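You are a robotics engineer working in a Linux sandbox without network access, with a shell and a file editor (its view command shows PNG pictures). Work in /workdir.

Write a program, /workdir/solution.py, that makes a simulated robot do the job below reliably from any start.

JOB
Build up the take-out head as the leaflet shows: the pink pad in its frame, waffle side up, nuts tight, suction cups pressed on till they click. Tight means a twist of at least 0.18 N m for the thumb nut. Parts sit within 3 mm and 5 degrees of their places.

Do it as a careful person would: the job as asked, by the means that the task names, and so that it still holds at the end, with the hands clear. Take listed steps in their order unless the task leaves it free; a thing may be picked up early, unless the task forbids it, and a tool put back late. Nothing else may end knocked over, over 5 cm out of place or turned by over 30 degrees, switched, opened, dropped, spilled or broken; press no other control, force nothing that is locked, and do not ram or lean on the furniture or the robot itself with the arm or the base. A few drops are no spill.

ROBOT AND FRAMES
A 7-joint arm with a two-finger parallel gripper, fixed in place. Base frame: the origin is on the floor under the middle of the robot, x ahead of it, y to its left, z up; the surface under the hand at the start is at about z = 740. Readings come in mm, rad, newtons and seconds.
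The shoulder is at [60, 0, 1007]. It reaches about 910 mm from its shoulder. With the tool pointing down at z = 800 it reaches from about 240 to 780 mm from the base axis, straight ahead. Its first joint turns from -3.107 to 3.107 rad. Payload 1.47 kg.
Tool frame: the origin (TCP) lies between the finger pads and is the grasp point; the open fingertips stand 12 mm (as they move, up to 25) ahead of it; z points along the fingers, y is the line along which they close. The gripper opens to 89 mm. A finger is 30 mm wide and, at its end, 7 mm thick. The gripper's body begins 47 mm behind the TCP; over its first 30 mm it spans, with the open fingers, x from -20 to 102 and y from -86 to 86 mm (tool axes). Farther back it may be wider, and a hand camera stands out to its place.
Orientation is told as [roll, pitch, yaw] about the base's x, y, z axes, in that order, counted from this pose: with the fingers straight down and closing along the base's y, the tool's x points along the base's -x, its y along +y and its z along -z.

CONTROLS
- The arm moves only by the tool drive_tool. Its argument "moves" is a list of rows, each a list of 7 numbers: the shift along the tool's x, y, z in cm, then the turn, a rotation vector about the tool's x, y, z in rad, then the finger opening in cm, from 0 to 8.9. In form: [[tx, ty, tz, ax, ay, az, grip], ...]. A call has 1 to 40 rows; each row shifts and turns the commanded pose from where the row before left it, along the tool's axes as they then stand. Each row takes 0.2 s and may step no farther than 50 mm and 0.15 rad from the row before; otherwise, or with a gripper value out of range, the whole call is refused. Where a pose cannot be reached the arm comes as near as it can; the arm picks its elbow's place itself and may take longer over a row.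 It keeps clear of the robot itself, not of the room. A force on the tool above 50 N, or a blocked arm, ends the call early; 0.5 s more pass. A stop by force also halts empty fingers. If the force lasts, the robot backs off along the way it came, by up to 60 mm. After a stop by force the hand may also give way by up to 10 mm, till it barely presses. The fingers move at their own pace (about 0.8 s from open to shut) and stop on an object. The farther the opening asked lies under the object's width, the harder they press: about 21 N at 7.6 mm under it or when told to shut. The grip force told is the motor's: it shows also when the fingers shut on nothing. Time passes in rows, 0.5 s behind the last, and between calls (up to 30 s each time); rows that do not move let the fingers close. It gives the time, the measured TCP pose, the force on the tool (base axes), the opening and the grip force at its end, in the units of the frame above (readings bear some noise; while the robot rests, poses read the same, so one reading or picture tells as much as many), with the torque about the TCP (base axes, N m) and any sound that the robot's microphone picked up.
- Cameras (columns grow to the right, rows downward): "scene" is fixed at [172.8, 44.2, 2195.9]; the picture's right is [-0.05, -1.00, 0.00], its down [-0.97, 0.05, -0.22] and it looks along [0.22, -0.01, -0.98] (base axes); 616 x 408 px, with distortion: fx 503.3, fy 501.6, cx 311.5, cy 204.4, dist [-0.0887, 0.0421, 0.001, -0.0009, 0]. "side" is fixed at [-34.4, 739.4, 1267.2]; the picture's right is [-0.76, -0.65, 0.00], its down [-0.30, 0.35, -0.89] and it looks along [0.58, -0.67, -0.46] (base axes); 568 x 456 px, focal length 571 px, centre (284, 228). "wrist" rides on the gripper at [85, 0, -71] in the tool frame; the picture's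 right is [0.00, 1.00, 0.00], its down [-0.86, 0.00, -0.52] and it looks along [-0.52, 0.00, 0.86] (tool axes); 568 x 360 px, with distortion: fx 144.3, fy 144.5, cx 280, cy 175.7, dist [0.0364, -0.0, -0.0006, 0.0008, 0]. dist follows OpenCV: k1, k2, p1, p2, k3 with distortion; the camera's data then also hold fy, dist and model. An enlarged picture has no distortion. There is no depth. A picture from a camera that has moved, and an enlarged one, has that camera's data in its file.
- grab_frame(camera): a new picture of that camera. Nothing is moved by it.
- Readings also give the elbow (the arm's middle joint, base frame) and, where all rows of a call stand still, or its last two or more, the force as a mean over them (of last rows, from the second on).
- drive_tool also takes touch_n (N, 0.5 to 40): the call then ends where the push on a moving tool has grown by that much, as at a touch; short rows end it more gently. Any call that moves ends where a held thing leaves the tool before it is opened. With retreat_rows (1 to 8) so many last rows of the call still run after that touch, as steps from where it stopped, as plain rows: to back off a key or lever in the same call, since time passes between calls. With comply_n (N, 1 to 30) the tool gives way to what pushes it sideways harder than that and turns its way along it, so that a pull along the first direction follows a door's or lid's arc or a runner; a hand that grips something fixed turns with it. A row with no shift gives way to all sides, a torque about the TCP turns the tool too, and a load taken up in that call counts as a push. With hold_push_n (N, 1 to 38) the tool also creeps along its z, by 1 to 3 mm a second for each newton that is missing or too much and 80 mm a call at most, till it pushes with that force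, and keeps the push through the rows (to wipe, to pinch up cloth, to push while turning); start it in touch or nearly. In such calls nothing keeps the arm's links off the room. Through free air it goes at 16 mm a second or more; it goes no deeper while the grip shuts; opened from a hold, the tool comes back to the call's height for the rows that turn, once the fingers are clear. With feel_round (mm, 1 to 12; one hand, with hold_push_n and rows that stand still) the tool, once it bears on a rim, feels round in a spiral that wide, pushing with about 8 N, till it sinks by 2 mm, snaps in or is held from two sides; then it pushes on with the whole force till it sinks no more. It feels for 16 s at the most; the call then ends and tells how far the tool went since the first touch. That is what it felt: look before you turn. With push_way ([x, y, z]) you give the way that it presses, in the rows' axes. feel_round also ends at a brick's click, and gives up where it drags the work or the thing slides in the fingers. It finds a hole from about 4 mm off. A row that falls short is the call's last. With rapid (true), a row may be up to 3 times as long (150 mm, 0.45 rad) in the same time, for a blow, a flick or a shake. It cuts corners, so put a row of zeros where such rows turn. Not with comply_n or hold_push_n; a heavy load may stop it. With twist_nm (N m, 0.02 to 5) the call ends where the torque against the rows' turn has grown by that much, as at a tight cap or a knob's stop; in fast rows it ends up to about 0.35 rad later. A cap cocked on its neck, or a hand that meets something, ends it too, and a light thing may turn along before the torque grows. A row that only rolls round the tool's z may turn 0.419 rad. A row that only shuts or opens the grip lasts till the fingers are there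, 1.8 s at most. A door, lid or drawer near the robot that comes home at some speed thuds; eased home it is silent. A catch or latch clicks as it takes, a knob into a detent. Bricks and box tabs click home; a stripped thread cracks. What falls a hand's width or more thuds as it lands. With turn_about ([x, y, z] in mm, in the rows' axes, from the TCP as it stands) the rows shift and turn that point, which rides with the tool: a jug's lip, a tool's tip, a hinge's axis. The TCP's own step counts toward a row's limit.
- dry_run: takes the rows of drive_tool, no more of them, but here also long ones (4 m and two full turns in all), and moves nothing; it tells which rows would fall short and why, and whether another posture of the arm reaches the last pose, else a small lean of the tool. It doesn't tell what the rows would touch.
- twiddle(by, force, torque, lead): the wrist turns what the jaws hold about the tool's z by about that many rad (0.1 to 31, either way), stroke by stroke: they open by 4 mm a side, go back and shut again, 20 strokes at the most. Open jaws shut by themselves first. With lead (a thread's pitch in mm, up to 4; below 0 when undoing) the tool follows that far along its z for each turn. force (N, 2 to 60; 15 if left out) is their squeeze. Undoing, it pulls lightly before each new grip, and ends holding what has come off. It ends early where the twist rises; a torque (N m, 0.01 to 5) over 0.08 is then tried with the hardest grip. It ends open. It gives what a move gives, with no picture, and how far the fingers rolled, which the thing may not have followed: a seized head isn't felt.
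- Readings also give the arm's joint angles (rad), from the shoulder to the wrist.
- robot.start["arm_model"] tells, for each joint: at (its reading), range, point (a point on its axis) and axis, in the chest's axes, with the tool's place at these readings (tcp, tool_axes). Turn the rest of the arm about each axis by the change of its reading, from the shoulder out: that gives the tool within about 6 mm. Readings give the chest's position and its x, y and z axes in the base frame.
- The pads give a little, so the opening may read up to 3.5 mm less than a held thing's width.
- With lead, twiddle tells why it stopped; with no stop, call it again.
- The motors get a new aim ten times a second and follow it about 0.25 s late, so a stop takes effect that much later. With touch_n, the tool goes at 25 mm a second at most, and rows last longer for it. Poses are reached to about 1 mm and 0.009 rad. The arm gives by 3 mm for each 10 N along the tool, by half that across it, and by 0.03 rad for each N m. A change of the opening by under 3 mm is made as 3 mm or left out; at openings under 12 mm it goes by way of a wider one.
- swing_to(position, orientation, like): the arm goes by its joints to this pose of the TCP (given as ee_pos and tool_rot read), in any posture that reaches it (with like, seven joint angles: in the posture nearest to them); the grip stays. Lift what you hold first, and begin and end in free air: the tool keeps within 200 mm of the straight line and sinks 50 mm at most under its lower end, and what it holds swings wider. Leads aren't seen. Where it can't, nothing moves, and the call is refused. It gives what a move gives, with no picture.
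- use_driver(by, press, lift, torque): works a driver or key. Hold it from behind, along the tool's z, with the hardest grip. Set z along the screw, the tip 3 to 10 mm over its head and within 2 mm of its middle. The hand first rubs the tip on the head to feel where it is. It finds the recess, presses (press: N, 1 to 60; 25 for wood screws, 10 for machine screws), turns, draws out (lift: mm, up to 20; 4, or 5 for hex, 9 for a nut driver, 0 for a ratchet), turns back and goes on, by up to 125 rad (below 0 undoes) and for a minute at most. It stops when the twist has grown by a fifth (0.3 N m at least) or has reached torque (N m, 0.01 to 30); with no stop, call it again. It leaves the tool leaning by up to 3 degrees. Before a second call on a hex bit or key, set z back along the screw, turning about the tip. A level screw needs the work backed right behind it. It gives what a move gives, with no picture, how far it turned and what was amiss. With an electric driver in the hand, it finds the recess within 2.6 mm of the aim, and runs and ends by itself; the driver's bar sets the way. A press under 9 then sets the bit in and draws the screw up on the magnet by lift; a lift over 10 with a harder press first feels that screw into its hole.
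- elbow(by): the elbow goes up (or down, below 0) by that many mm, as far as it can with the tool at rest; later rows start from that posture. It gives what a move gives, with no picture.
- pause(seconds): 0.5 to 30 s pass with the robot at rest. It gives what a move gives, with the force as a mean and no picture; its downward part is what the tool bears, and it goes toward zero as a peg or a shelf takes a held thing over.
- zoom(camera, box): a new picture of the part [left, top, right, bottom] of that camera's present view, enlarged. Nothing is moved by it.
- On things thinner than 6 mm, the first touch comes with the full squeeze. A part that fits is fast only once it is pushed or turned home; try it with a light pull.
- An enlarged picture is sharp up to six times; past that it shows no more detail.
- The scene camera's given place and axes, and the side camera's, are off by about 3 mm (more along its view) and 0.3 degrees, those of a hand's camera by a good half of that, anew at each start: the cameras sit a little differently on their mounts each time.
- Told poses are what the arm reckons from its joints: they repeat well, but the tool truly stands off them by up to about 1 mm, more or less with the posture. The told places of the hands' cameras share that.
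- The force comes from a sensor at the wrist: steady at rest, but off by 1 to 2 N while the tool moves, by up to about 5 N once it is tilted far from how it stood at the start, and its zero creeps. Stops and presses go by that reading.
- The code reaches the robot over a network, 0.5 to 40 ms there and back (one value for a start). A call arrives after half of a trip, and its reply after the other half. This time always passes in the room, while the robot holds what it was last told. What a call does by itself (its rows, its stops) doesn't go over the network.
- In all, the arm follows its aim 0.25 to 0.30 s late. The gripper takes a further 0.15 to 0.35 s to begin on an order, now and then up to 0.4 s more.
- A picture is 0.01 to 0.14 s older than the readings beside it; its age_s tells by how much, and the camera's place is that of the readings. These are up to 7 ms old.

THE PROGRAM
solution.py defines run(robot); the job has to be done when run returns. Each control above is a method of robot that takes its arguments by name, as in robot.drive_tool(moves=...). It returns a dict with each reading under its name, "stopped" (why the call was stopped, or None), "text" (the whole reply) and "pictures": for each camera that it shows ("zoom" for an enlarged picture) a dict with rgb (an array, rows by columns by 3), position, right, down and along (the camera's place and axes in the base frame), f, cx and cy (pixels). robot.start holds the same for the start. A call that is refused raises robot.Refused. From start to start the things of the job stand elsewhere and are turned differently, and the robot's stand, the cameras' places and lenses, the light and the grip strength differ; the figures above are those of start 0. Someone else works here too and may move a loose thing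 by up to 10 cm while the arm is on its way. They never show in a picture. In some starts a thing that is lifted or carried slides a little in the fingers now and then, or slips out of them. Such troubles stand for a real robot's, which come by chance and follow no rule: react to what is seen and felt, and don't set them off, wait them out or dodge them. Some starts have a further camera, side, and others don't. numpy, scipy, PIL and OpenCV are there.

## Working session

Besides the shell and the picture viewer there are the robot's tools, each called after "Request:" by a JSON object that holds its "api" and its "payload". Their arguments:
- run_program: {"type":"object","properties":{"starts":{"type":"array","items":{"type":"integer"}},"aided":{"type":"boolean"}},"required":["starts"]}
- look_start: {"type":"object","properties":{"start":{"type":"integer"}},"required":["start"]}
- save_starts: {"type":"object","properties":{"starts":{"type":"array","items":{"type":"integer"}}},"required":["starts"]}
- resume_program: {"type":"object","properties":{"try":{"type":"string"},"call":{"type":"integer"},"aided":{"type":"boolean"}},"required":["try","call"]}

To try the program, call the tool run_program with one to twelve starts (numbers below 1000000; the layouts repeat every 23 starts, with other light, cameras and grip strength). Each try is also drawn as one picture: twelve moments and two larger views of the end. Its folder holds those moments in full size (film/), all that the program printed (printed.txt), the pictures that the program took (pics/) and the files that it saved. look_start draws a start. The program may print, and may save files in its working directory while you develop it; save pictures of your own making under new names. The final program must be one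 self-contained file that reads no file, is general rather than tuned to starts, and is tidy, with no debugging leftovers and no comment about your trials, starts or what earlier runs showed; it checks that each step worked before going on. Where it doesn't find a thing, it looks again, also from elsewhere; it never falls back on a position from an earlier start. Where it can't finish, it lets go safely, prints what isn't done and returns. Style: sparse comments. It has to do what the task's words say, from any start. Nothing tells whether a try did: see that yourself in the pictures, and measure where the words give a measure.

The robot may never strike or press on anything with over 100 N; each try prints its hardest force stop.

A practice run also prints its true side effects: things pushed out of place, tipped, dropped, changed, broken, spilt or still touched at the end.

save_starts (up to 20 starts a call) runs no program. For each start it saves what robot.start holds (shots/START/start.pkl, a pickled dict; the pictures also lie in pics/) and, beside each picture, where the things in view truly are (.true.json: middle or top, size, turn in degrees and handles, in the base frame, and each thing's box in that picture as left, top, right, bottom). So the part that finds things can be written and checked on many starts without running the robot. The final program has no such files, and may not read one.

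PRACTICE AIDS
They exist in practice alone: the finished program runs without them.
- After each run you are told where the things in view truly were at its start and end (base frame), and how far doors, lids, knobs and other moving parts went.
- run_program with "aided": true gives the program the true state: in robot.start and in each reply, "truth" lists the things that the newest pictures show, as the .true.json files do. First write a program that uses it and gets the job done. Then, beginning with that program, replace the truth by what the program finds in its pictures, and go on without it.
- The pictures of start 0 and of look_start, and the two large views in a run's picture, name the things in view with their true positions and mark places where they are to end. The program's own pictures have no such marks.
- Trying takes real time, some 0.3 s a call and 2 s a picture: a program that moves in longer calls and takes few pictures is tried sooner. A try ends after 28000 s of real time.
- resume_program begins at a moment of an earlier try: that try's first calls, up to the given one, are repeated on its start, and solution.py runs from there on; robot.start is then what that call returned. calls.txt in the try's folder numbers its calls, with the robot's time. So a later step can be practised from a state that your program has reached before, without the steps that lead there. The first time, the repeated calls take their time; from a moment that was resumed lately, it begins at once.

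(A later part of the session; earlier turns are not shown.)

```bash
cd /workdir && cat src/a_geom.py src/b_parts.py
```

```text
"""Builds up the take-out head: plate, pad, frame, two nuts, two arms, two nuts, four cups.

Lengths are in mm and angles in rad. Poses are 4 x 4 matrices in the robot's base frame.
"""
import functools
import itertools
import math

import cv2
import numpy as np
from scipy import ndimage
from scipy.spatial.transform import Rotation

PI = math.pi
UP = np.array([0.0, 0.0, 1.0])
DOWN = np.diag([-1.0, 1.0, -1.0])


class Trouble(Exception):
    """A step did not work out."""


# ---------------------------------------------------------------- geometry

def rot(vector):
    return cv2.Rodrigues(np.asarray(vector, float))[0]


def rotvec(matrix):
    return Rotation.from_matrix(matrix).as_rotvec()


def wrap(angle, period=2 * PI):
    return (angle + period / 2) % period - period / 2


def norm(vector):
    return float(np.linalg.norm(vector))


def pose(place=(0, 0, 0), turn=np.eye(3)):
    result = np.eye(4)
    result[:3, :3], result[:3, 3] = turn, place
    return result


def flat(x=0.0, y=0.0, z=0.0, yaw=0.0):
    return pose((x, y, z), rot(UP * yaw))


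def inverse(at):
    return pose(-at[:3, :3].T @ at[:3, 3], at[:3, :3].T)


def apply(at, points):
    return np.asarray(points, float) @ at[:3, :3].T + at[:3, 3]


def yaw_of(at):
    return math.atan2(at[1, 0], at[0, 0])


def levelled(at):
    return flat(*at[:3, 3], yaw_of(at))


def heading(angle):
    return np.array([math.cos(angle), math.sin(angle), 0.0])


def lean_of(at):
    return math.acos(np.clip(at[2, 2], -1, 1))


def shifted(at, shift):
    return pose(at[:3, 3] + shift, at[:3, :3])


def nudged(at, change, axes=np.eye(3)):
    """The pose after a shift and a turn about its own origin, both along the given axes."""
    return pose(at[:3, 3] + axes @ change[:3], rot(axes @ change[3:]) @ at[:3, :3])


class Shape:
    """A thing as points on its edges, to match with pictures, and as convex solids."""

    def __init__(self, step=2.0):
        self.step = step
        self.points, self.tangents = np.zeros((0, 3)), np.zeros((0, 3))
        self.solids, self.posts = [], []

    def add(self, points, tangents):
        self.points = np.vstack([self.points, points])
        self.tangents = np.vstack([self.tangents, np.broadcast_to(tangents, points.shape)])
        return self

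    def line(self, start, end):
        start, way = np.array(start, float), np.subtract(end, start)
        count = max(1, round(norm(way) / self.step))
        return self.add(start + np.outer((np.arange(count) + 0.5) / count, way), way / norm(way))

    def outline(self, length, width, z, x=0.0, y=0.0):
        corners = [(x + i * length / 2, y + j * width / 2, z) for i, j in ((1, 1), (-1, 1), (-1, -1), (1, -1))]
        for k in range(4):
            self.line(corners[k - 1], corners[k])
        return self

    def circle(self, radius, z, x=0.0, y=0.0):
        angles = np.linspace(0, 2 * PI, max(20, round(2 * PI * radius / self.step)), endpoint=False)
        c, s = np.cos(angles), np.sin(angles)
        return self.add(np.c_[x + radius * c, y + radius * s, 0 * c + z], np.c_[-s, c, 0 * c])

    def block(self, length, width, low, high, x=0.0, y=0.0):
        limits = [x + length / 2, y + width / 2, high, length / 2 - x, width / 2 - y, -low]
        self.solids.append((np.vstack([np.eye(3), -np.eye(3)]), np.array(limits)))
        return self

    def box(self, length, width, low, high, x=0.0, y=0.0):
        for i, j in itertools.product((-0.5, 0.5), repeat=2):
            self.line((x + i * length, y + j * width, low), (x + i * length, y + j * width, high))
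        self.outline(length, width, low, x, y).outline(length, width, high, x, y)
        return self.block(length, width, low, high, x, y)

    def drum(self, radius, low, high, x=0.0, y=0.0):
        angles = np.arange(16) * PI / 8
        sides = np.c_[np.cos(angles), np.sin(angles), 0 * angles]
        limits = np.r_[sides @ (x, y, 0) + radius * math.cos(PI / 16), high, -low]
        self.solids.append((np.vstack([sides, UP, -UP]), limits))
        return self

    def post(self, radius, low, high, x=0.0, y=0.0):
        self.posts.append((radius, low, high, x, y))
        return self.drum(radius, low, high, x, y)

    def scaled(self, factors):
        shape = Shape().add(self.points * factors, self.tangents * factors)
        shape.solids = [(sides / factors, limits) for sides, limits in self.solids]
        return shape

    def edges(self, eye):
        """The edge points and their directions, with the posts' outlines as seen from eye."""
        seen = Shape(self.step).add(self.points, self.tangents)
        for radius, low, high, x, y in self.posts:
            away = math.hypot(eye[0] - x, eye[1] - y)
            if away > 2 * radius:
                for side in (-1, 1):
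                    angle = math.atan2(eye[1] - y, eye[0] - x) + side * math.acos(radius / away)
                    foot = (x + radius * math.cos(angle), y + radius * math.sin(angle))
                    seen.line((*foot, low), (*foot, high))
        return seen.points, seen.tangents

    def placed(self, at):
        """The solids with the thing at this pose."""
        turned = [(sides @ at[:3, :3].T, limits) for sides, limits in self.solids]
        return [(sides, limits + sides @ at[:3, 3]) for sides, limits in turned]


def hidden(points, eye, solids):
    """Which of the points have one of the solids between them and the eye."""
    result = np.zeros(len(points), bool)
    for sides, limits in solids:
        room, rate = limits - 0.15 - points @ sides.T, (eye - points) @ sides.T
        share = room / np.where(np.abs(rate) < 1e-9, 1e-9, rate)
        enter = np.where(rate < 0, share, 0).max(axis=1)
        result |= enter < np.minimum(np.where(rate >= 0, share, 1).min(axis=1), 1)
    return result


def clearance(points, solids):
    """The least distance of the points from the solids; below zero inside."""
    return min(((points @ sides.T - limits).max(axis=1).min() for sides, limits in solids), default=1e3)


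# ---------------------------------------------------------------- the things

TABLE = 740.0
DECK, GROOVE = 32.2, 28.3            # heights of the head's plate and of its grooves over the table
INNER, OUTER, FITTING = 53.0, 108.0, 48.2   # the studs and an arm's fittings, from the middle
INNER_TIP, OUTER_TIP = 73.0, 56.8
POCKET = 8.4                         # height of the pocket's floor in the backing plate
SHOULDER, NIPPLE = 30.0, 38.0        # where a cup sits on an arm's fitting, and the fitting's tip
PITCH = 1.0
TIGHT = 0.19                         # N m


def head_shape():
    shape = Shape(3.0).outline(194.2, 55.8, DECK).outline(256, 55.8, 21.4).outline(129.5, 109.5, 7.7)
    shape.block(256, 55.8, 21.4, GROOVE).block(194.2, 55.8, 21.4, DECK).block(129.5, 109.5, 0, 7.7).drum(20, 0, 22)
    for side in (-1, 1):
        shape.outline(9.3, 55.8, DECK, side * 123.3).block(9.3, 55.8, 21.4, DECK, side * 123.3)
        shape.outline(21.5, 55.8, GROOVE, side * OUTER)
    shape.step = 1.6
    for side, (x, foot, tip) in itertools.product((-1, 1), ((INNER, DECK, INNER_TIP), (OUTER, GROOVE, OUTER_TIP))):
        shape.post(2.9, foot, tip - 1, side * x).circle(1.9, tip, side * x)
    return shape


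def slab_shape(height, length, width):
    shape = Shape().box(127.9, 55.3, 0, height).outline(length, width, height)
    return shape.circle(3.6, height, -INNER).circle(3.6, height, INNER)


def pad_shape():
    shape = Shape().outline(65.8, 44.1, 22.4).outline(65.8, 44.1, 1.7).outline(63.5, 41.5, 26)
    shape.block(65.8, 44.1, 1.7, 22.4).block(63.5, 41.5, 0, 26)
    shape.step = 4.0
    for i, j in itertools.product(range(8), range(5)):
        shape.outline(5.3, 5.5, 26, (i - 3.5) * 7.65, (j - 2) * 7.85)
    return shape


def arm_shape():
    shape = Shape().box(119.5, 19.4, 0, 14).circle(3.6, 14)
    for x in (-FITTING, FITTING):
        corners = [(x + 7.2 * math.cos(k * PI / 3), 7.2 * math.sin(k * PI / 3), 29.8) for k in range(6)]
        for k in range(6):
            shape.line(corners[k - 1], corners[k])
        shape.drum(6.4, 14, 29.8, x).post(3.4, 29.8, 36.5, x).circle(2.0, 37.8, x)
    return shape


def nut_shape():
    shape = Shape(1.1).post(12.9, 8.8, 18).post(9, 0, 8.8).drum(12, 18, 19)
    return shape.circle(12.9, 18.2).circle(12.9, 8.8).circle(3.27, 19).circle(9, 0)


def cup_shape():
    shape = Shape(1.1).circle(13.5, 21.3).drum(13.5, 20.7, 21.3).circle(12.5, 12.3).drum(12.5, 11.3, 12.3)
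    return shape.post(7.85, 0, 8).drum(8, 8, 21).circle(7.85, 0)


def leaflet_shape():
    sheet = Shape(7.0).outline(420, 301, 0, 0, 154).outline(403, 262, 0, 0, 142).outline(403, 87.5, 0, 0, 142)
    sheet.outline(201.5, 175, 0, 0, 185.5).line((0, 11, 0), (0, 273, 0)).outline(72.5, 61, 0, 101, 49)
    lean = rot((PI / 3, 0, 0))
    shape = Shape().add(sheet.points @ lean.T, sheet.tangents @ lean.T).block(420, 170, -10, 265, 0, 80)
    sides, limits = shape.solids.pop()
    shape.solids.append((np.vstack([sides, lean[:, 2]]), np.r_[limits, 0]))
    return shape


class Kind:
    """A kind of loose part. Hues are in degrees; grip is the height at which the fingers touch it
    and how far their tips reach past that."""

    def __init__(self, name, count, shape, size, grip, hues=None):
        self.name, self.count, self.shape, self.grip, self.hues = name, count, shape, grip, hues
        self.length, self.width, self.height = size
        self.round = self.length == self.width
        self.turns = np.arange(24) * PI / 12 if self.round else (0, PI)
        self.corners = np.array(list(itertools.product((-0.5, 0.5), (-0.5, 0.5), (0, 1)))) * size


HEAD, LEAFLET = head_shape(), leaflet_shape()
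PLATE = Kind("backing plate", 1, slab_shape(12, 67.2, 45.1), (128, 55.6, 12), (7.5, 5), (205, 265))
PAD = Kind("pad", 1, pad_shape(), (66, 44, 26), (15, 8), (310, 368))
FRAME = Kind("pad frame", 1, slab_shape(14, 67.4, 45.8), (128, 55.6, 14), (8.5, 6))
ARM = Kind("cup arm", 2, arm_shape(), (120, 20, 38), (10, 4))
NUT = Kind("thumb nut", 4, nut_shape(), (26, 26, 19), (15, 3.5), (20, 70))
CUP = Kind("suction cup", 4, cup_shape(), (27, 27, 21.5), (16, 12), (115, 180))
KINDS = (PLATE, PAD, NUT, CUP, FRAME, ARM)
SQUASHED_CUP = CUP.shape.scaled(np.array([1.02, 0.89, 1]))


class Thing:
    def __init__(self, kind, at):
        self.kind, self.at, self.failures = kind, at, 0

    def middle(self):
        return apply(self.at, UP * self.kind.height / 2)

    def solids(self):
        return self.kind.shape.placed(self.at)


def fingertip(gap):
    """How far the fingertips stand ahead of the TCP at this opening."""
    return math.sqrt(57 ** 2 - (gap - 17) ** 2 / 4) - 32


def hand_shape(gap):
    """What the hand hides from its own camera, in the tool's axes."""
    shape, tip = Shape().block(76, 110, -200, -80), fingertip(gap)
    for side, (low, high, thick) in itertools.product((-1, 1), ((0, 20, 10), (20, 40, 15), (40, 110, 42))):
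        shape.block(33, thick, tip - high, tip - low + 1, 0, side * (gap + thick - 2) / 2)
    return shape


@functools.lru_cache(64)
def hand_points(gap):
    """Points all over the fingers, the body, the camera and the wrist, in the tool's axes."""
    profile = ((0, 7), (8, 8.5), (16, 10), (24, 11), (32, 13), (42, 20), (50, 28), (58, 36), (65, 42), (95, 42))
    points = [(x, side * (gap / 2 + share * thick), fingertip(gap) - height) for height, thick in profile
              for x in np.linspace(-15.5, 15.5, 5) for share in (0, 1) for side in (-1, 1)]
    points += itertools.product((-20, 10, 40, 70, 102), (-26, 0, 26), (-47, -77))
    points += itertools.product((60, 112), (-26, 26), (-105,))
    points += [(55 * math.cos(a), 60 * math.sin(a), -z) for a in np.arange(12) * PI / 6 for z in range(90, 340, 40)]
    return np.array(points)
```

```bash
cd /workdir && cat src/c_fit.py src/d_find.py src/e_arm.py src/f_eyes.py
```

```text
# ---------------------------------------------------------------- fitting shapes to pictures

def camera_pose(picture):
    axes = np.array([picture["right"], picture["down"], picture["along"]]).T
    return pose(picture["position"], Rotation.from_matrix(axes).as_matrix())


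def edge_maps(image):
    """How clearly an edge runs through each pixel, for 8 directions of its normal; soft shadows drop out."""
    sharp = cv2.GaussianBlur(image, (0, 0), 0.9) - cv2.GaussianBlur(image, (0, 0), 4)
    across, down = (cv2.Sobel(sharp, cv2.CV_32F, *order, scale=1 / 8) for order in ((1, 0), (0, 1)))
    xx, xy, yy = (cv2.GaussianBlur(a.mean(axis=2), (0, 0), 0.8) for a in (across * across, across * down, down * down))
    floor = (0.7 + 0.018 * cv2.GaussianBlur(image.mean(axis=2), (0, 0), 3)) ** 2
    maps = []
    for angle in np.arange(8) * PI / 4:
        lead = np.maximum((xx - yy) * math.cos(angle) + 2 * xy * math.sin(angle), 0)
        maps.append(lead ** 2 / ((xx + yy + 1e-6) * (xx + yy + floor)))
    return np.array(maps, np.float32)


def direction_bins(normals):
    return np.rint(np.arctan2(normals[:, 1], normals[:, 0]) * 8 / PI).astype(int) % 8


class View:
    """An enlarged picture, the pose of its camera, and the solids that cover part of it."""

    def __init__(self, picture, at, covers=()):
        self.rgb, self.at, self.covers = picture["rgb"], at, covers
        self.image = cv2.GaussianBlur(self.rgb.astype(np.float32), (0, 0), 0.7)
        self.focal, self.centre = picture["f"], np.array([picture["cx"], picture["cy"]]) - 0.5
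        self.size = np.array(self.rgb.shape[1::-1])
        self.maps = {}

    def pixels(self, points):
        """Pixels of points that are given in the camera's axes."""
        return self.focal * points[..., :2] / np.maximum(points[..., 2:], 1.0) + self.centre

    def project(self, points):
        return self.pixels(apply(inverse(self.at), points))

    def inside(self, pixels, margin=3):
        return ((pixels >= margin) & (pixels <= self.size - 1 - margin)).all(axis=-1)

    def sample(self, pixels):
        pixels = pixels.astype(np.float32)
        return cv2.remap(self.image, pixels[..., 0], pixels[..., 1], cv2.INTER_LINEAR,
                         borderMode=cv2.BORDER_REPLICATE)

    def edges(self, blur):
        if not self.maps:
            self.maps[0] = edge_maps(self.rgb.astype(np.float32))
        if blur not in self.maps:
            self.maps[blur] = np.array([cv2.GaussianBlur(layer, (0, 0), blur) for layer in self.maps[0]])
        return self.maps[blur]


class Trace:
    """How sharply a picture changes across each visible edge point of a shape."""

    def __init__(self, view, shape, relative, covers, reach):
        eye = inverse(relative)[:3, 3]
        points, tangents = shape.edges(eye)
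        pixels = view.pixels(apply(relative, points))
        along = view.pixels(apply(relative, points + 0.1 * tangents)) - pixels
        keep = ~hidden(points, eye, shape.solids)
        self.possible = int(keep.sum())
        keep &= view.inside(pixels) & ~hidden(apply(view.at @ relative, points), view.at[:3, 3], [*covers, *view.covers])
        self.view, self.points, self.pixels, self.reach = view, points[keep], pixels[keep], reach
        along = along[keep] / np.maximum(np.linalg.norm(along[keep], axis=1, keepdims=True), 1e-9)
        self.normals = along[:, ::-1] * (1, -1)
        self.strength = np.zeros((len(self.points), 2 * reach + 1))
        if len(self.points):
            grid = self.pixels[:, None] + np.arange(-reach - 7, reach + 8)[:, None] * self.normals[:, None]
            level = sum(view.sample(grid + k * along[:, None]) for k in (-2, -1, 0, 1, 2)) / 5
            slope = np.gradient(level, axis=1)
            slope -= ndimage.median_filter(slope, (1, 11, 1))
            light = ndimage.uniform_filter1d(level.mean(axis=2), 9, axis=1)
            self.slope = np.sqrt((slope ** 2).mean(axis=2))[:, 7:-7]
            self.strength = self.slope / (0.45 + 0.008 * light[:, 7:-7])

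    def offsets(self, relative):
        """How far each edge point moves across its edge with the shape at another pose."""
        return ((self.view.pixels(apply(relative, self.points)) - self.pixels) * self.normals).sum(axis=1)

    def peaks(self):
        """For each point the offset of the nearest clear edge in the picture, and its weight."""
        if not len(self.points):
            return np.zeros(0), np.zeros(0)
        left, middle, right = self.slope[:, :-2], self.slope[:, 1:-1], self.slope[:, 2:]
        steps = np.arange(1 - self.reach, self.reach)
        worth = np.where((middle >= left) & (middle > right), self.strength[:, 1:-1], 0)
        best = (np.sqrt(worth) * np.exp(-0.5 * (steps / (0.6 * self.reach)) ** 2)).argmax(axis=1)
        rows = np.arange(len(best))
        left, middle, right, worth = (a[rows, best] for a in (left, middle, right, worth))
        fine = 0.5 * (left - right) / np.minimum(left - 2 * middle + right, -1e-6)
        return steps[best] + np.clip(fine, -0.5, 0.5), worth ** 2 / (worth ** 2 + 1.5)


def jacobian(trace, relative_of, values, scales):
    here = trace.offsets(relative_of(values))
    steps = np.diag(1e-3 * scales)
    return np.array([trace.offsets(relative_of(values + step)) - here for step in steps]).T * 1e3


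def scan(view, shape, guess, spans, covers, axes, count):
    """Tries a grid of changes to the pose; gives the best few and the grid's steps."""
    to_camera, spans = inverse(view.at), np.array(spans, float)
    trace = Trace(view, shape, to_camera @ guess, covers, 2)
    if len(trace.points) < 8:
        return [], 0 * spans
    rows = np.arange(0, len(trace.points), 1 + len(trace.points) // 200)
    points, bins = trace.points[rows], direction_bins(trace.normals[rows])
    moved = [view.project(apply(nudged(guess, step, axes), points)) for step in np.diag(spans) * 1e-3]
    sway = np.percentile(np.linalg.norm(moved - trace.pixels[rows], axis=2), 85, axis=1) * 1e3
    cell = 1.5
    while np.prod(2 * np.rint(sway / cell) + 1) > 40000:
        cell *= 1.2
    counts = np.rint(sway / cell).astype(int)
    ranges = [np.arange(-n, n + 1) * span / max(n, 1) for n, span in zip(counts, spans)]
    shifts, turns = (np.array(list(itertools.product(*part))) for part in (ranges[:3], ranges[3:]))
    moves = (shifts @ axes.T @ to_camera[:3, :3].T).astype(np.float32)
    maps, scores = view.edges(round(0.45 * cell, 1)), []
    for turn in turns:
        seen = apply(to_camera @ nudged(guess, np.r_[0, 0, 0, turn], axes), points).astype(np.float32)
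        pixels = np.clip(view.pixels(seen + moves[:, None]) + 0.5, 0, view.size - 1).astype(np.int32)
        scores.append(maps[bins, pixels[..., 1], pixels[..., 0]].mean(axis=1))
    scores = np.array(scores).T.reshape(2 * counts + 1)
    tops = np.argwhere(scores == ndimage.maximum_filter(scores, 3, mode="nearest"))
    tops = tops[np.argsort(-scores[tuple(tops.T)])[:count]]
    return [np.array([r[i] for r, i in zip(ranges, top)]) for top in tops], spans / np.maximum(counts, 1) * (cell > 2.5)


def refine(sights, shape, values, priors, sigmas):
    """Fits the values to the edges in sights of (view, relative_of, covers).

    Gives the values, the share of edge points that match and the share of them that is in view.
    """
    values, sigmas = np.array(values, float), np.array(sigmas, float)
    for reach, slack in ((6, 3.0), (4, 2.0), (3, 1.2), (3, 0.8), (3, 0.8)):
        normal, pull = np.eye(len(values)), (priors - values) / sigmas
        matched = seen = possible = 0
        for view, relative_of, covers in sights:
            trace = Trace(view, shape, relative_of(values), covers, reach)
            offsets, weights = trace.peaks()
            moves = jacobian(trace, relative_of, values, sigmas)
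            matched += ((weights > 0.5) & (np.abs(offsets) < 1.3)).sum()
            seen, possible = seen + len(offsets), possible + trace.possible
            weights = 0.3 * weights / (1 + (offsets / slack) ** 2) ** 2
            normal += moves.T @ (moves * weights[:, None])
            pull += moves.T @ (weights * offsets)
        values = values + sigmas * np.linalg.solve(normal, pull)
    return values, matched / max(seen, 1), seen / max(possible, 1)


def fit(view, shape, guess, spans, sigmas, covers=(), axes=np.eye(3), tries=3):
    """The pose near guess at which the shape matches the view, the match and the share in view.

    The spans that are searched and the sigmas that are expected are for shifts along the axes
    and turns about them.
    """
    to_camera, zero, results = inverse(view.at), np.zeros(6), []

    def relative_of(change):
        return to_camera @ nudged(guess, change, axes)

    starts, steps = scan(view, shape, guess, spans, covers, axes, tries)
    for start in starts or [zero]:
        if steps.any():
            start = start + sum(scan(view, shape, nudged(guess, start, axes), 1.3 * steps, covers, axes, 1)[0])
        change, match, share = refine([(view, relative_of, covers)], shape, start, zero, np.maximum(sigmas, 1e-5))
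        results.append((nudged(guess, change, axes), match, share))
    return max(results, key=lambda result: result[1])



# ---------------------------------------------------------------- finding things

def tint(colours):
    """Hue in degrees and saturation of colours that are given as shares of the table's."""
    hsv = cv2.cvtColor(np.atleast_2d(colours).astype(np.float32).reshape(-1, 1, 3), cv2.COLOR_RGB2HSV)
    return hsv[:, 0, 0].reshape(np.shape(colours)[:-1]), hsv[:, 0, 1].reshape(np.shape(colours)[:-1])


def coloured(colours, kind, least=0.22):
    hue, saturation = tint(colours)
    return ((hue - kind.hues[0]) % 360 < kind.hues[1] - kind.hues[0]) & (saturation > least)


class Plan:
    """Several views put together as one picture of a level plane, seen from above."""
    CELL = 2.0

    def __init__(self, views, low, high, height, covers=()):
        self.views, self.low = views, np.array(low, float)
        xs, ys = np.meshgrid(*(np.arange(a, b, self.CELL) for a, b in zip(low, high)))
        grid = np.dstack([xs, ys, 0 * xs + TABLE + height])
        self.colours, self.depth = np.ones(grid.shape, np.float32), np.zeros(xs.shape)
        self.source = np.full(xs.shape, -1)
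        for index, view in enumerate(views):
            pixels = view.project(grid)
            depth = np.minimum(pixels, view.size - 1 - pixels).min(axis=2)
            coarse = grid[2::4, 2::4]
            covered = hidden(coarse.reshape(-1, 3), view.at[:3, 3], [*covers, *view.covers]).reshape(coarse.shape[:2])
            depth[cv2.resize(covered.astype(np.float32), xs.shape[::-1]) > 0.1] = 0
            if (depth > 0).sum() > 400:
                image, better = view.sample(np.clip(pixels, -9, 9999)), depth > self.depth
                self.colours[better] = image[better] / np.maximum(np.median(image[depth > 0], axis=0), 1)
                self.depth[better], self.source[better] = depth[better], index
        self.maps = None

    def cell(self, place):
        cell = np.rint((np.asarray(place)[..., :2] - self.low) / self.CELL).astype(int)
        return tuple(np.clip(cell, 0, np.array(self.depth.shape[::-1]) - 1).T[::-1])

    def view_of(self, place):
        return self.views[self.source[self.cell(place)]]

    def blobs(self, kind):
        """Poses of the patches that have the colour and about the size of this kind."""
        mask = coloured(cv2.GaussianBlur(self.colours, (0, 0), 0.8), kind).astype(np.uint8)
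        mask = cv2.morphologyEx(mask, cv2.MORPH_OPEN, np.ones((3, 3)))
        found = []
        for contour in cv2.findContours(mask, cv2.RETR_EXTERNAL, cv2.CHAIN_APPROX_NONE)[0]:
            share = cv2.contourArea(contour) * self.CELL ** 2 / (kind.length * kind.width)
            middle, (a, b), angle = cv2.minAreaRect(contour)
            yaw = math.radians(angle + 90 * (a < b))
            if 0.15 < share < 3.5:
                spare = (max(a, b) * self.CELL - kind.length) / 2
                for along in (-spare, spare) if kind.round and share > 1.4 and spare > 10 else (0,):
                    found.append(flat(*(self.low + np.array(middle) * self.CELL), TABLE, yaw) @ flat(along))
        return found

    def outlines(self, shape, height, count, turns):
        """The poses at which the shape's edges at this height match best, lengthwise and crosswise."""
        if self.maps is None:
            self.maps = np.array([cv2.GaussianBlur(layer, (0, 0), 0.9) for layer in edge_maps(140 * self.colours)])
        level = np.abs(shape.points[:, 2] - height) < 1
        points, normals = shape.points[level][::2], np.cross(shape.tangents[level][::2], UP)
        groups = (np.abs(normals[:, 0]) > 0.7).astype(int)
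        border = int(np.linalg.norm(points[:, :2], axis=1).max() / self.CELL) + 2
        maps, (rows, columns) = np.pad(self.maps, ((0, 0), (border,) * 2, (border,) * 2)), self.depth.shape
        best, best_yaw = np.zeros((2, rows, columns), np.float32)
        for yaw in np.linspace(0, PI, 2 * border if turns else 1, endpoint=False):
            turn, totals = rot(UP * yaw).T, np.zeros((2, rows, columns), np.float32)
            cells = np.rint((points @ turn)[:, :2] / self.CELL).astype(int) + border
            for (column, row), direction, group in zip(cells, direction_bins(normals @ turn), groups):
                totals[group] += maps[direction, row:row + rows, column:column + columns]
            score = np.sqrt(totals[0] * totals[1] / np.bincount(groups).prod())
            best_yaw[score > best], best = yaw, np.maximum(best, score)
        tops = np.argwhere((best == ndimage.maximum_filter(best, 15)) & (best > 0.12) & (self.depth > 0))
        tops = tops[np.argsort(-best[tuple(tops.T)])[:count]]
        return [flat(*(self.low + top[::-1] * self.CELL), TABLE, best_yaw[tuple(top)]) for top in tops]

    def things(self, kind, covers):
        """What may be things of this kind, with how well each matches, the best first."""
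        guesses = self.blobs(kind) if kind.hues else []
        if kind in (FRAME, ARM, NUT):
            outlines = self.outlines(kind.shape, min(kind.height, 19 if kind.round else 14), 14, not kind.round)
            guesses += [at for at in outlines if self.has_colour(kind, at)
                        and all(norm(at[:2, 3] - other[:2, 3]) > 15 for other in guesses)]
        found = []
        for guess in guesses:
            view, turn = self.view_of(guess[:3, 3]), 0 if kind.round else 0.15
            at, match, share = fit(view, kind.shape, guess, (10, 10, 0, 0, 0, turn), (8, 8, 0.3, 0, 0, turn), covers)
            found.append((match * min(1, 2 * share), Thing(kind, at)))
        return sorted(found, key=lambda pair: -pair[0])

    def has_colour(self, kind, at):
        spots = np.array([(x * kind.length, y * kind.width, 0) for x in (-0.3, 0.3) for y in (-0.2, 0, 0.2)])
        colour = np.median(self.colours[self.cell(apply(at, spots))], axis=0)
        if kind.hues:
            return coloured(colour, kind, 0.1) or colour.min() > 1.1
        return colour.mean() < 0.9 and tint(colour)[1] < 0.33

# ---------------------------------------------------------------- moving the arm

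def tool_turn(yaw, tilt=0.0):
    """The tool's axes at this yaw, leaning by tilt toward the side of the hand camera."""
    return rot(UP * yaw) @ DOWN @ rot((0, tilt, 0))


class Arm:
    def __init__(self, robot):
        self.robot = robot
        model, chest = robot.start["arm_model"], np.array(robot.start["chest position"])
        self.zero = np.array(model["at"])
        self.low, self.high = np.array(model["range"]).T
        self.pivots, self.axes = np.array(model["point"]) + chest, np.array(model["axis"])
        self.tool = pose(np.array(model["tcp"]) + chest, Rotation.from_matrix(np.array(model["tool_axes"]).T).as_matrix())
        self.shoulder = self.pivots[0]
        self.sounds, self.swivel = [], 0.0
        self.note(robot.start)
        self.aim, self.opening = self.at, min(self.gap, 89.0)

    def note(self, reply):
        self.sounds.append(str(reply.get("heard", "")))
        self.at = pose(reply["ee_pos"], Rotation.from_euler("xyz", reply["tool_rot"]).as_matrix() @ DOWN)
        self.joints, self.twist = np.array(reply["joint angles"]), reply["moment"][2]
        self.gap, self.force = reply["finger_gap"], np.array(reply.get("mean force", reply["contact_force"]))
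        return reply

    def bearing(self, place):
        return math.atan2(place[1] - self.shoulder[1], place[0] - self.shoulder[0])

    def distance(self, place):
        return norm(place[:2] - self.shoulder[:2])

    def forward(self, joints):
        total, pivots, axes = np.eye(4), [], []
        for change, pivot, axis in zip(joints - self.zero, self.pivots, self.axes):
            pivots.append(apply(total, pivot))
            axes.append(total[:3, :3] @ axis)
            turn = rot(axis * change)
            total = total @ pose(pivot - turn @ pivot, turn)
        return total @ self.tool, np.array(pivots), np.array(axes)

    def joints_for(self, goal, spare=0.12):
        """The joint angles that reach the pose with the elbow up, or None."""
        joints = np.array([self.bearing(goal[:3, 3]), 0.5, 0, 1.6, 0, 1.0, PI - self.split(goal)[1]])
        free = [0, 1, 3, 4, 5, 6]
        for _ in range(25):
            at, pivots, axes = self.forward(joints)
            error = np.r_[(goal[:3, 3] - at[:3, 3]) / 300, rotvec(goal[:3, :3] @ at[:3, :3].T)]
            if np.abs(error).max() < 1e-3:
                within = (joints > self.low + spare).all() and (joints < self.high - spare).all()
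                return joints if within and joints[3] > 0.5 and joints[5] > 0.15 else None
            rates = np.vstack([np.cross(axes, at[:3, 3] - pivots).T / 300, axes.T])[:, free]
            step = np.linalg.solve(rates.T @ rates + 1e-4 * np.eye(6), rates.T @ error)
            joints[free] += step * min(1.0, 0.4 / np.abs(step).max())
        return None

    def reaches(self, *goals):
        return all(self.joints_for(goal) is not None for goal in goals)

    def split(self, at):
        """A tool pose's lean as a rotation vector in its own axes, and its yaw from the arm's bearing."""
        axis = np.cross(-UP, at[:3, 2])
        lean = axis * math.atan2(norm(axis), -at[2, 2]) / max(norm(axis), 1e-9)
        level = rot(-lean) @ at[:3, :3]
        return lean @ level, (math.atan2(-level[0, 1], level[1, 1]) - self.bearing(at[:3, 3])) % (2 * PI)

    def path(self, start, goal, step=45.0):
        """Poses along a straight line; the wrist turns the way that its range allows."""
        (lean, yaw), (last_lean, last_yaw) = self.split(start), self.split(goal)
        here, there = start[:3, 3], goal[:3, 3]
        sweep = self.bearing(there) - self.bearing(here)
        turn = math.hypot(abs(last_yaw - yaw + sweep) + 0.3 * abs(sweep), norm(last_lean - lean))
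        count = max(1, math.ceil(norm(there - here) / step), math.ceil(turn / 0.13))
        poses = []
        for share in np.arange(1, count + 1) / count:
            place = here + share * (there - here)
            level = tool_turn(yaw + share * (last_yaw - yaw) + self.bearing(place))
            poses.append(pose(place, level @ rot(lean + share * (last_lean - lean))))
        return poses

    def drive(self, poses, still=0, **options):
        """Runs through the poses; gives why the arm stopped early, or None."""
        poses = [self.aim] + list(poses)
        poses += poses[-1:] * still
        steps = [inverse(a) @ b for a, b in zip(poses, poses[1:])]
        rows = [np.r_[s[:3, 3] / 10, rotvec(s[:3, :3]), self.opening / 10].round(7).tolist() for s in steps]
        for first in range(0, len(rows), 40):
            stop = self.note(self.robot.drive_tool(moves=rows[first:first + 40], **options))["stopped"]
            goal = poses[min(first + 40, len(rows))]
            error = np.r_[self.at[:3, 3] - goal[:3, 3], rotvec(self.at[:3, :3] @ goal[:3, :3].T)]
            if stop and "row's line" in stop:
                way = goal[:3, 3] - poses[first][:3, 3]
                self.aim = shifted(goal, way * (error[:3] @ way) / max(way @ way, 1e-9))
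            elif stop or norm(error[:3]) > 6 + 0.4 * norm(self.force) or norm(error[3:]) > 0.04:
                self.aim, stop = self.at, stop or "fell short"
            elif norm(self.force) < 3:
                self.aim = nudged(goal, error * (0.8 if norm(goal[:3, 3] - poses[first][:3, 3]) > 100 else 0.35))
            else:
                self.aim = goal
            if stop:
                return stop
        return None

    def route(self, goals, step=45.0):
        poses = [self.aim]
        for goal in goals:
            poses += self.path(poses[-1], goal, step)
        return poses[1:]

    def move(self, *goals, step=45.0, still=0, **options):
        return self.drive(self.route(goals, step), still, **options)

    def shift(self, way, **options):
        return self.move(shifted(self.aim, way), **options)

    def grip(self, opening):
        self.opening = float(np.clip(opening, 0, 89))
        self.drive([], still=2)

    def raise_elbow(self):
        """The tool stands truest with the elbow straight up."""
        if abs(self.joints[2]) > 0.2 and abs(self.joints[2] - self.swivel) > 0.15:
            self.note(self.robot.elbow(by=150))
            self.swivel = self.joints[2]


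# ---------------------------------------------------------------- the cameras

class Eyes:
    def __init__(self, robot, arm):
        self.robot, self.arm = robot, arm
        self.lenses = robot.start["pictures"]
        self.mount = inverse(arm.at) @ camera_pose(self.lenses["wrist"])
        self.scene = camera_pose(self.lenses["scene"])

    def camera(self, name):
        return self.arm.at @ self.mount if name == "wrist" else self.scene

    def whole_pixels(self, camera, points):
        """Where the points lie in a camera's whole picture."""
        lens = self.lenses[camera]
        seen = apply(inverse(self.camera(camera)), points)
        seen[:, 2] = np.maximum(seen[:, 2], 0.4 * np.linalg.norm(seen[:, :2], axis=1))
        inner = np.array([[lens["f"], 0, lens["cx"]], [0, lens.get("fy", lens["f"]), lens["cy"]], [0, 0, 1]])
        return cv2.projectPoints(seen, np.zeros(3), np.zeros(3), inner, np.array(lens.get("dist", np.zeros(5)), float))[0][:, 0]

    def zoom(self, camera, low, high):
        size = np.array(self.lenses[camera]["rgb"].shape[1::-1], float)
        half = size / 2 * np.clip(((high - low) / size).max(), 1 / 6, 0.98)
        middle = np.clip((low + high) / 2, half, size - half)
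        reply = self.robot.zoom(camera=camera, box=[*(middle - half).tolist(), *(middle + half).tolist()])
        covers = hand_shape(self.arm.gap).placed(self.arm.at) if camera == "wrist" else ()
        return View(reply["pictures"]["zoom"], self.camera(camera), covers)

    def look(self, points, margin=10.0, camera="wrist"):
        """An enlarged picture that shows the points and the margin round them."""
        around = np.vstack([np.reshape(points, (-1, 3)) + (i, j, 0) for i in (-margin, margin) for j in (-margin, margin)])
        pixels = np.clip(self.whole_pixels(camera, around), 0, self.lenses[camera]["rgb"].shape[1::-1])
        return self.zoom(camera, pixels.min(axis=0), pixels.max(axis=0))


    def calibrate(self, views, head):
        """Fits the hand camera's place on the hand, and the head's pose, to views of the head."""
        tools = [view.at @ inverse(self.mount) for view in views]
        fits = [fit(view, HEAD, head, (16, 16, 0, 0, 0, 0.03), (10, 10, 0.1, 0, 0, 0.03)) for view in views]
        good = [(tool, at) for tool, (at, match, _) in zip(tools, fits) if match > 0.55]
        if len(good) < 4:
            raise Trouble("the head doesn't match its pictures")
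        rates = np.vstack([np.c_[np.eye(2), -tool[:2, :2]] for tool, _ in good])
        x, y, *offset = np.linalg.lstsq(rates, np.concatenate([at[:2, 3] for _, at in good]), rcond=None)[0]
        head, mount = flat(x, y, TABLE, np.median([yaw_of(at) for _, at in good])), shifted(self.mount, (*offset, 0))

        def head_at(values):
            return nudged(head, np.r_[values[:3], 0, 0, values[3]])

        def sight(view, tool):
            return view, lambda values: inverse(tool @ nudged(mount, values[4:])) @ head_at(values), ()

        sights, values = list(map(sight, views, tools)), np.zeros(10)
        for _ in range(2):
            values = refine(sights, HEAD, values, np.zeros(10), (2, 2, 0.3, 0.01, *[1.5] * 3, *[0.004] * 3))[0]
        self.mount = nudged(mount, values[4:])
        return head_at(values)
```

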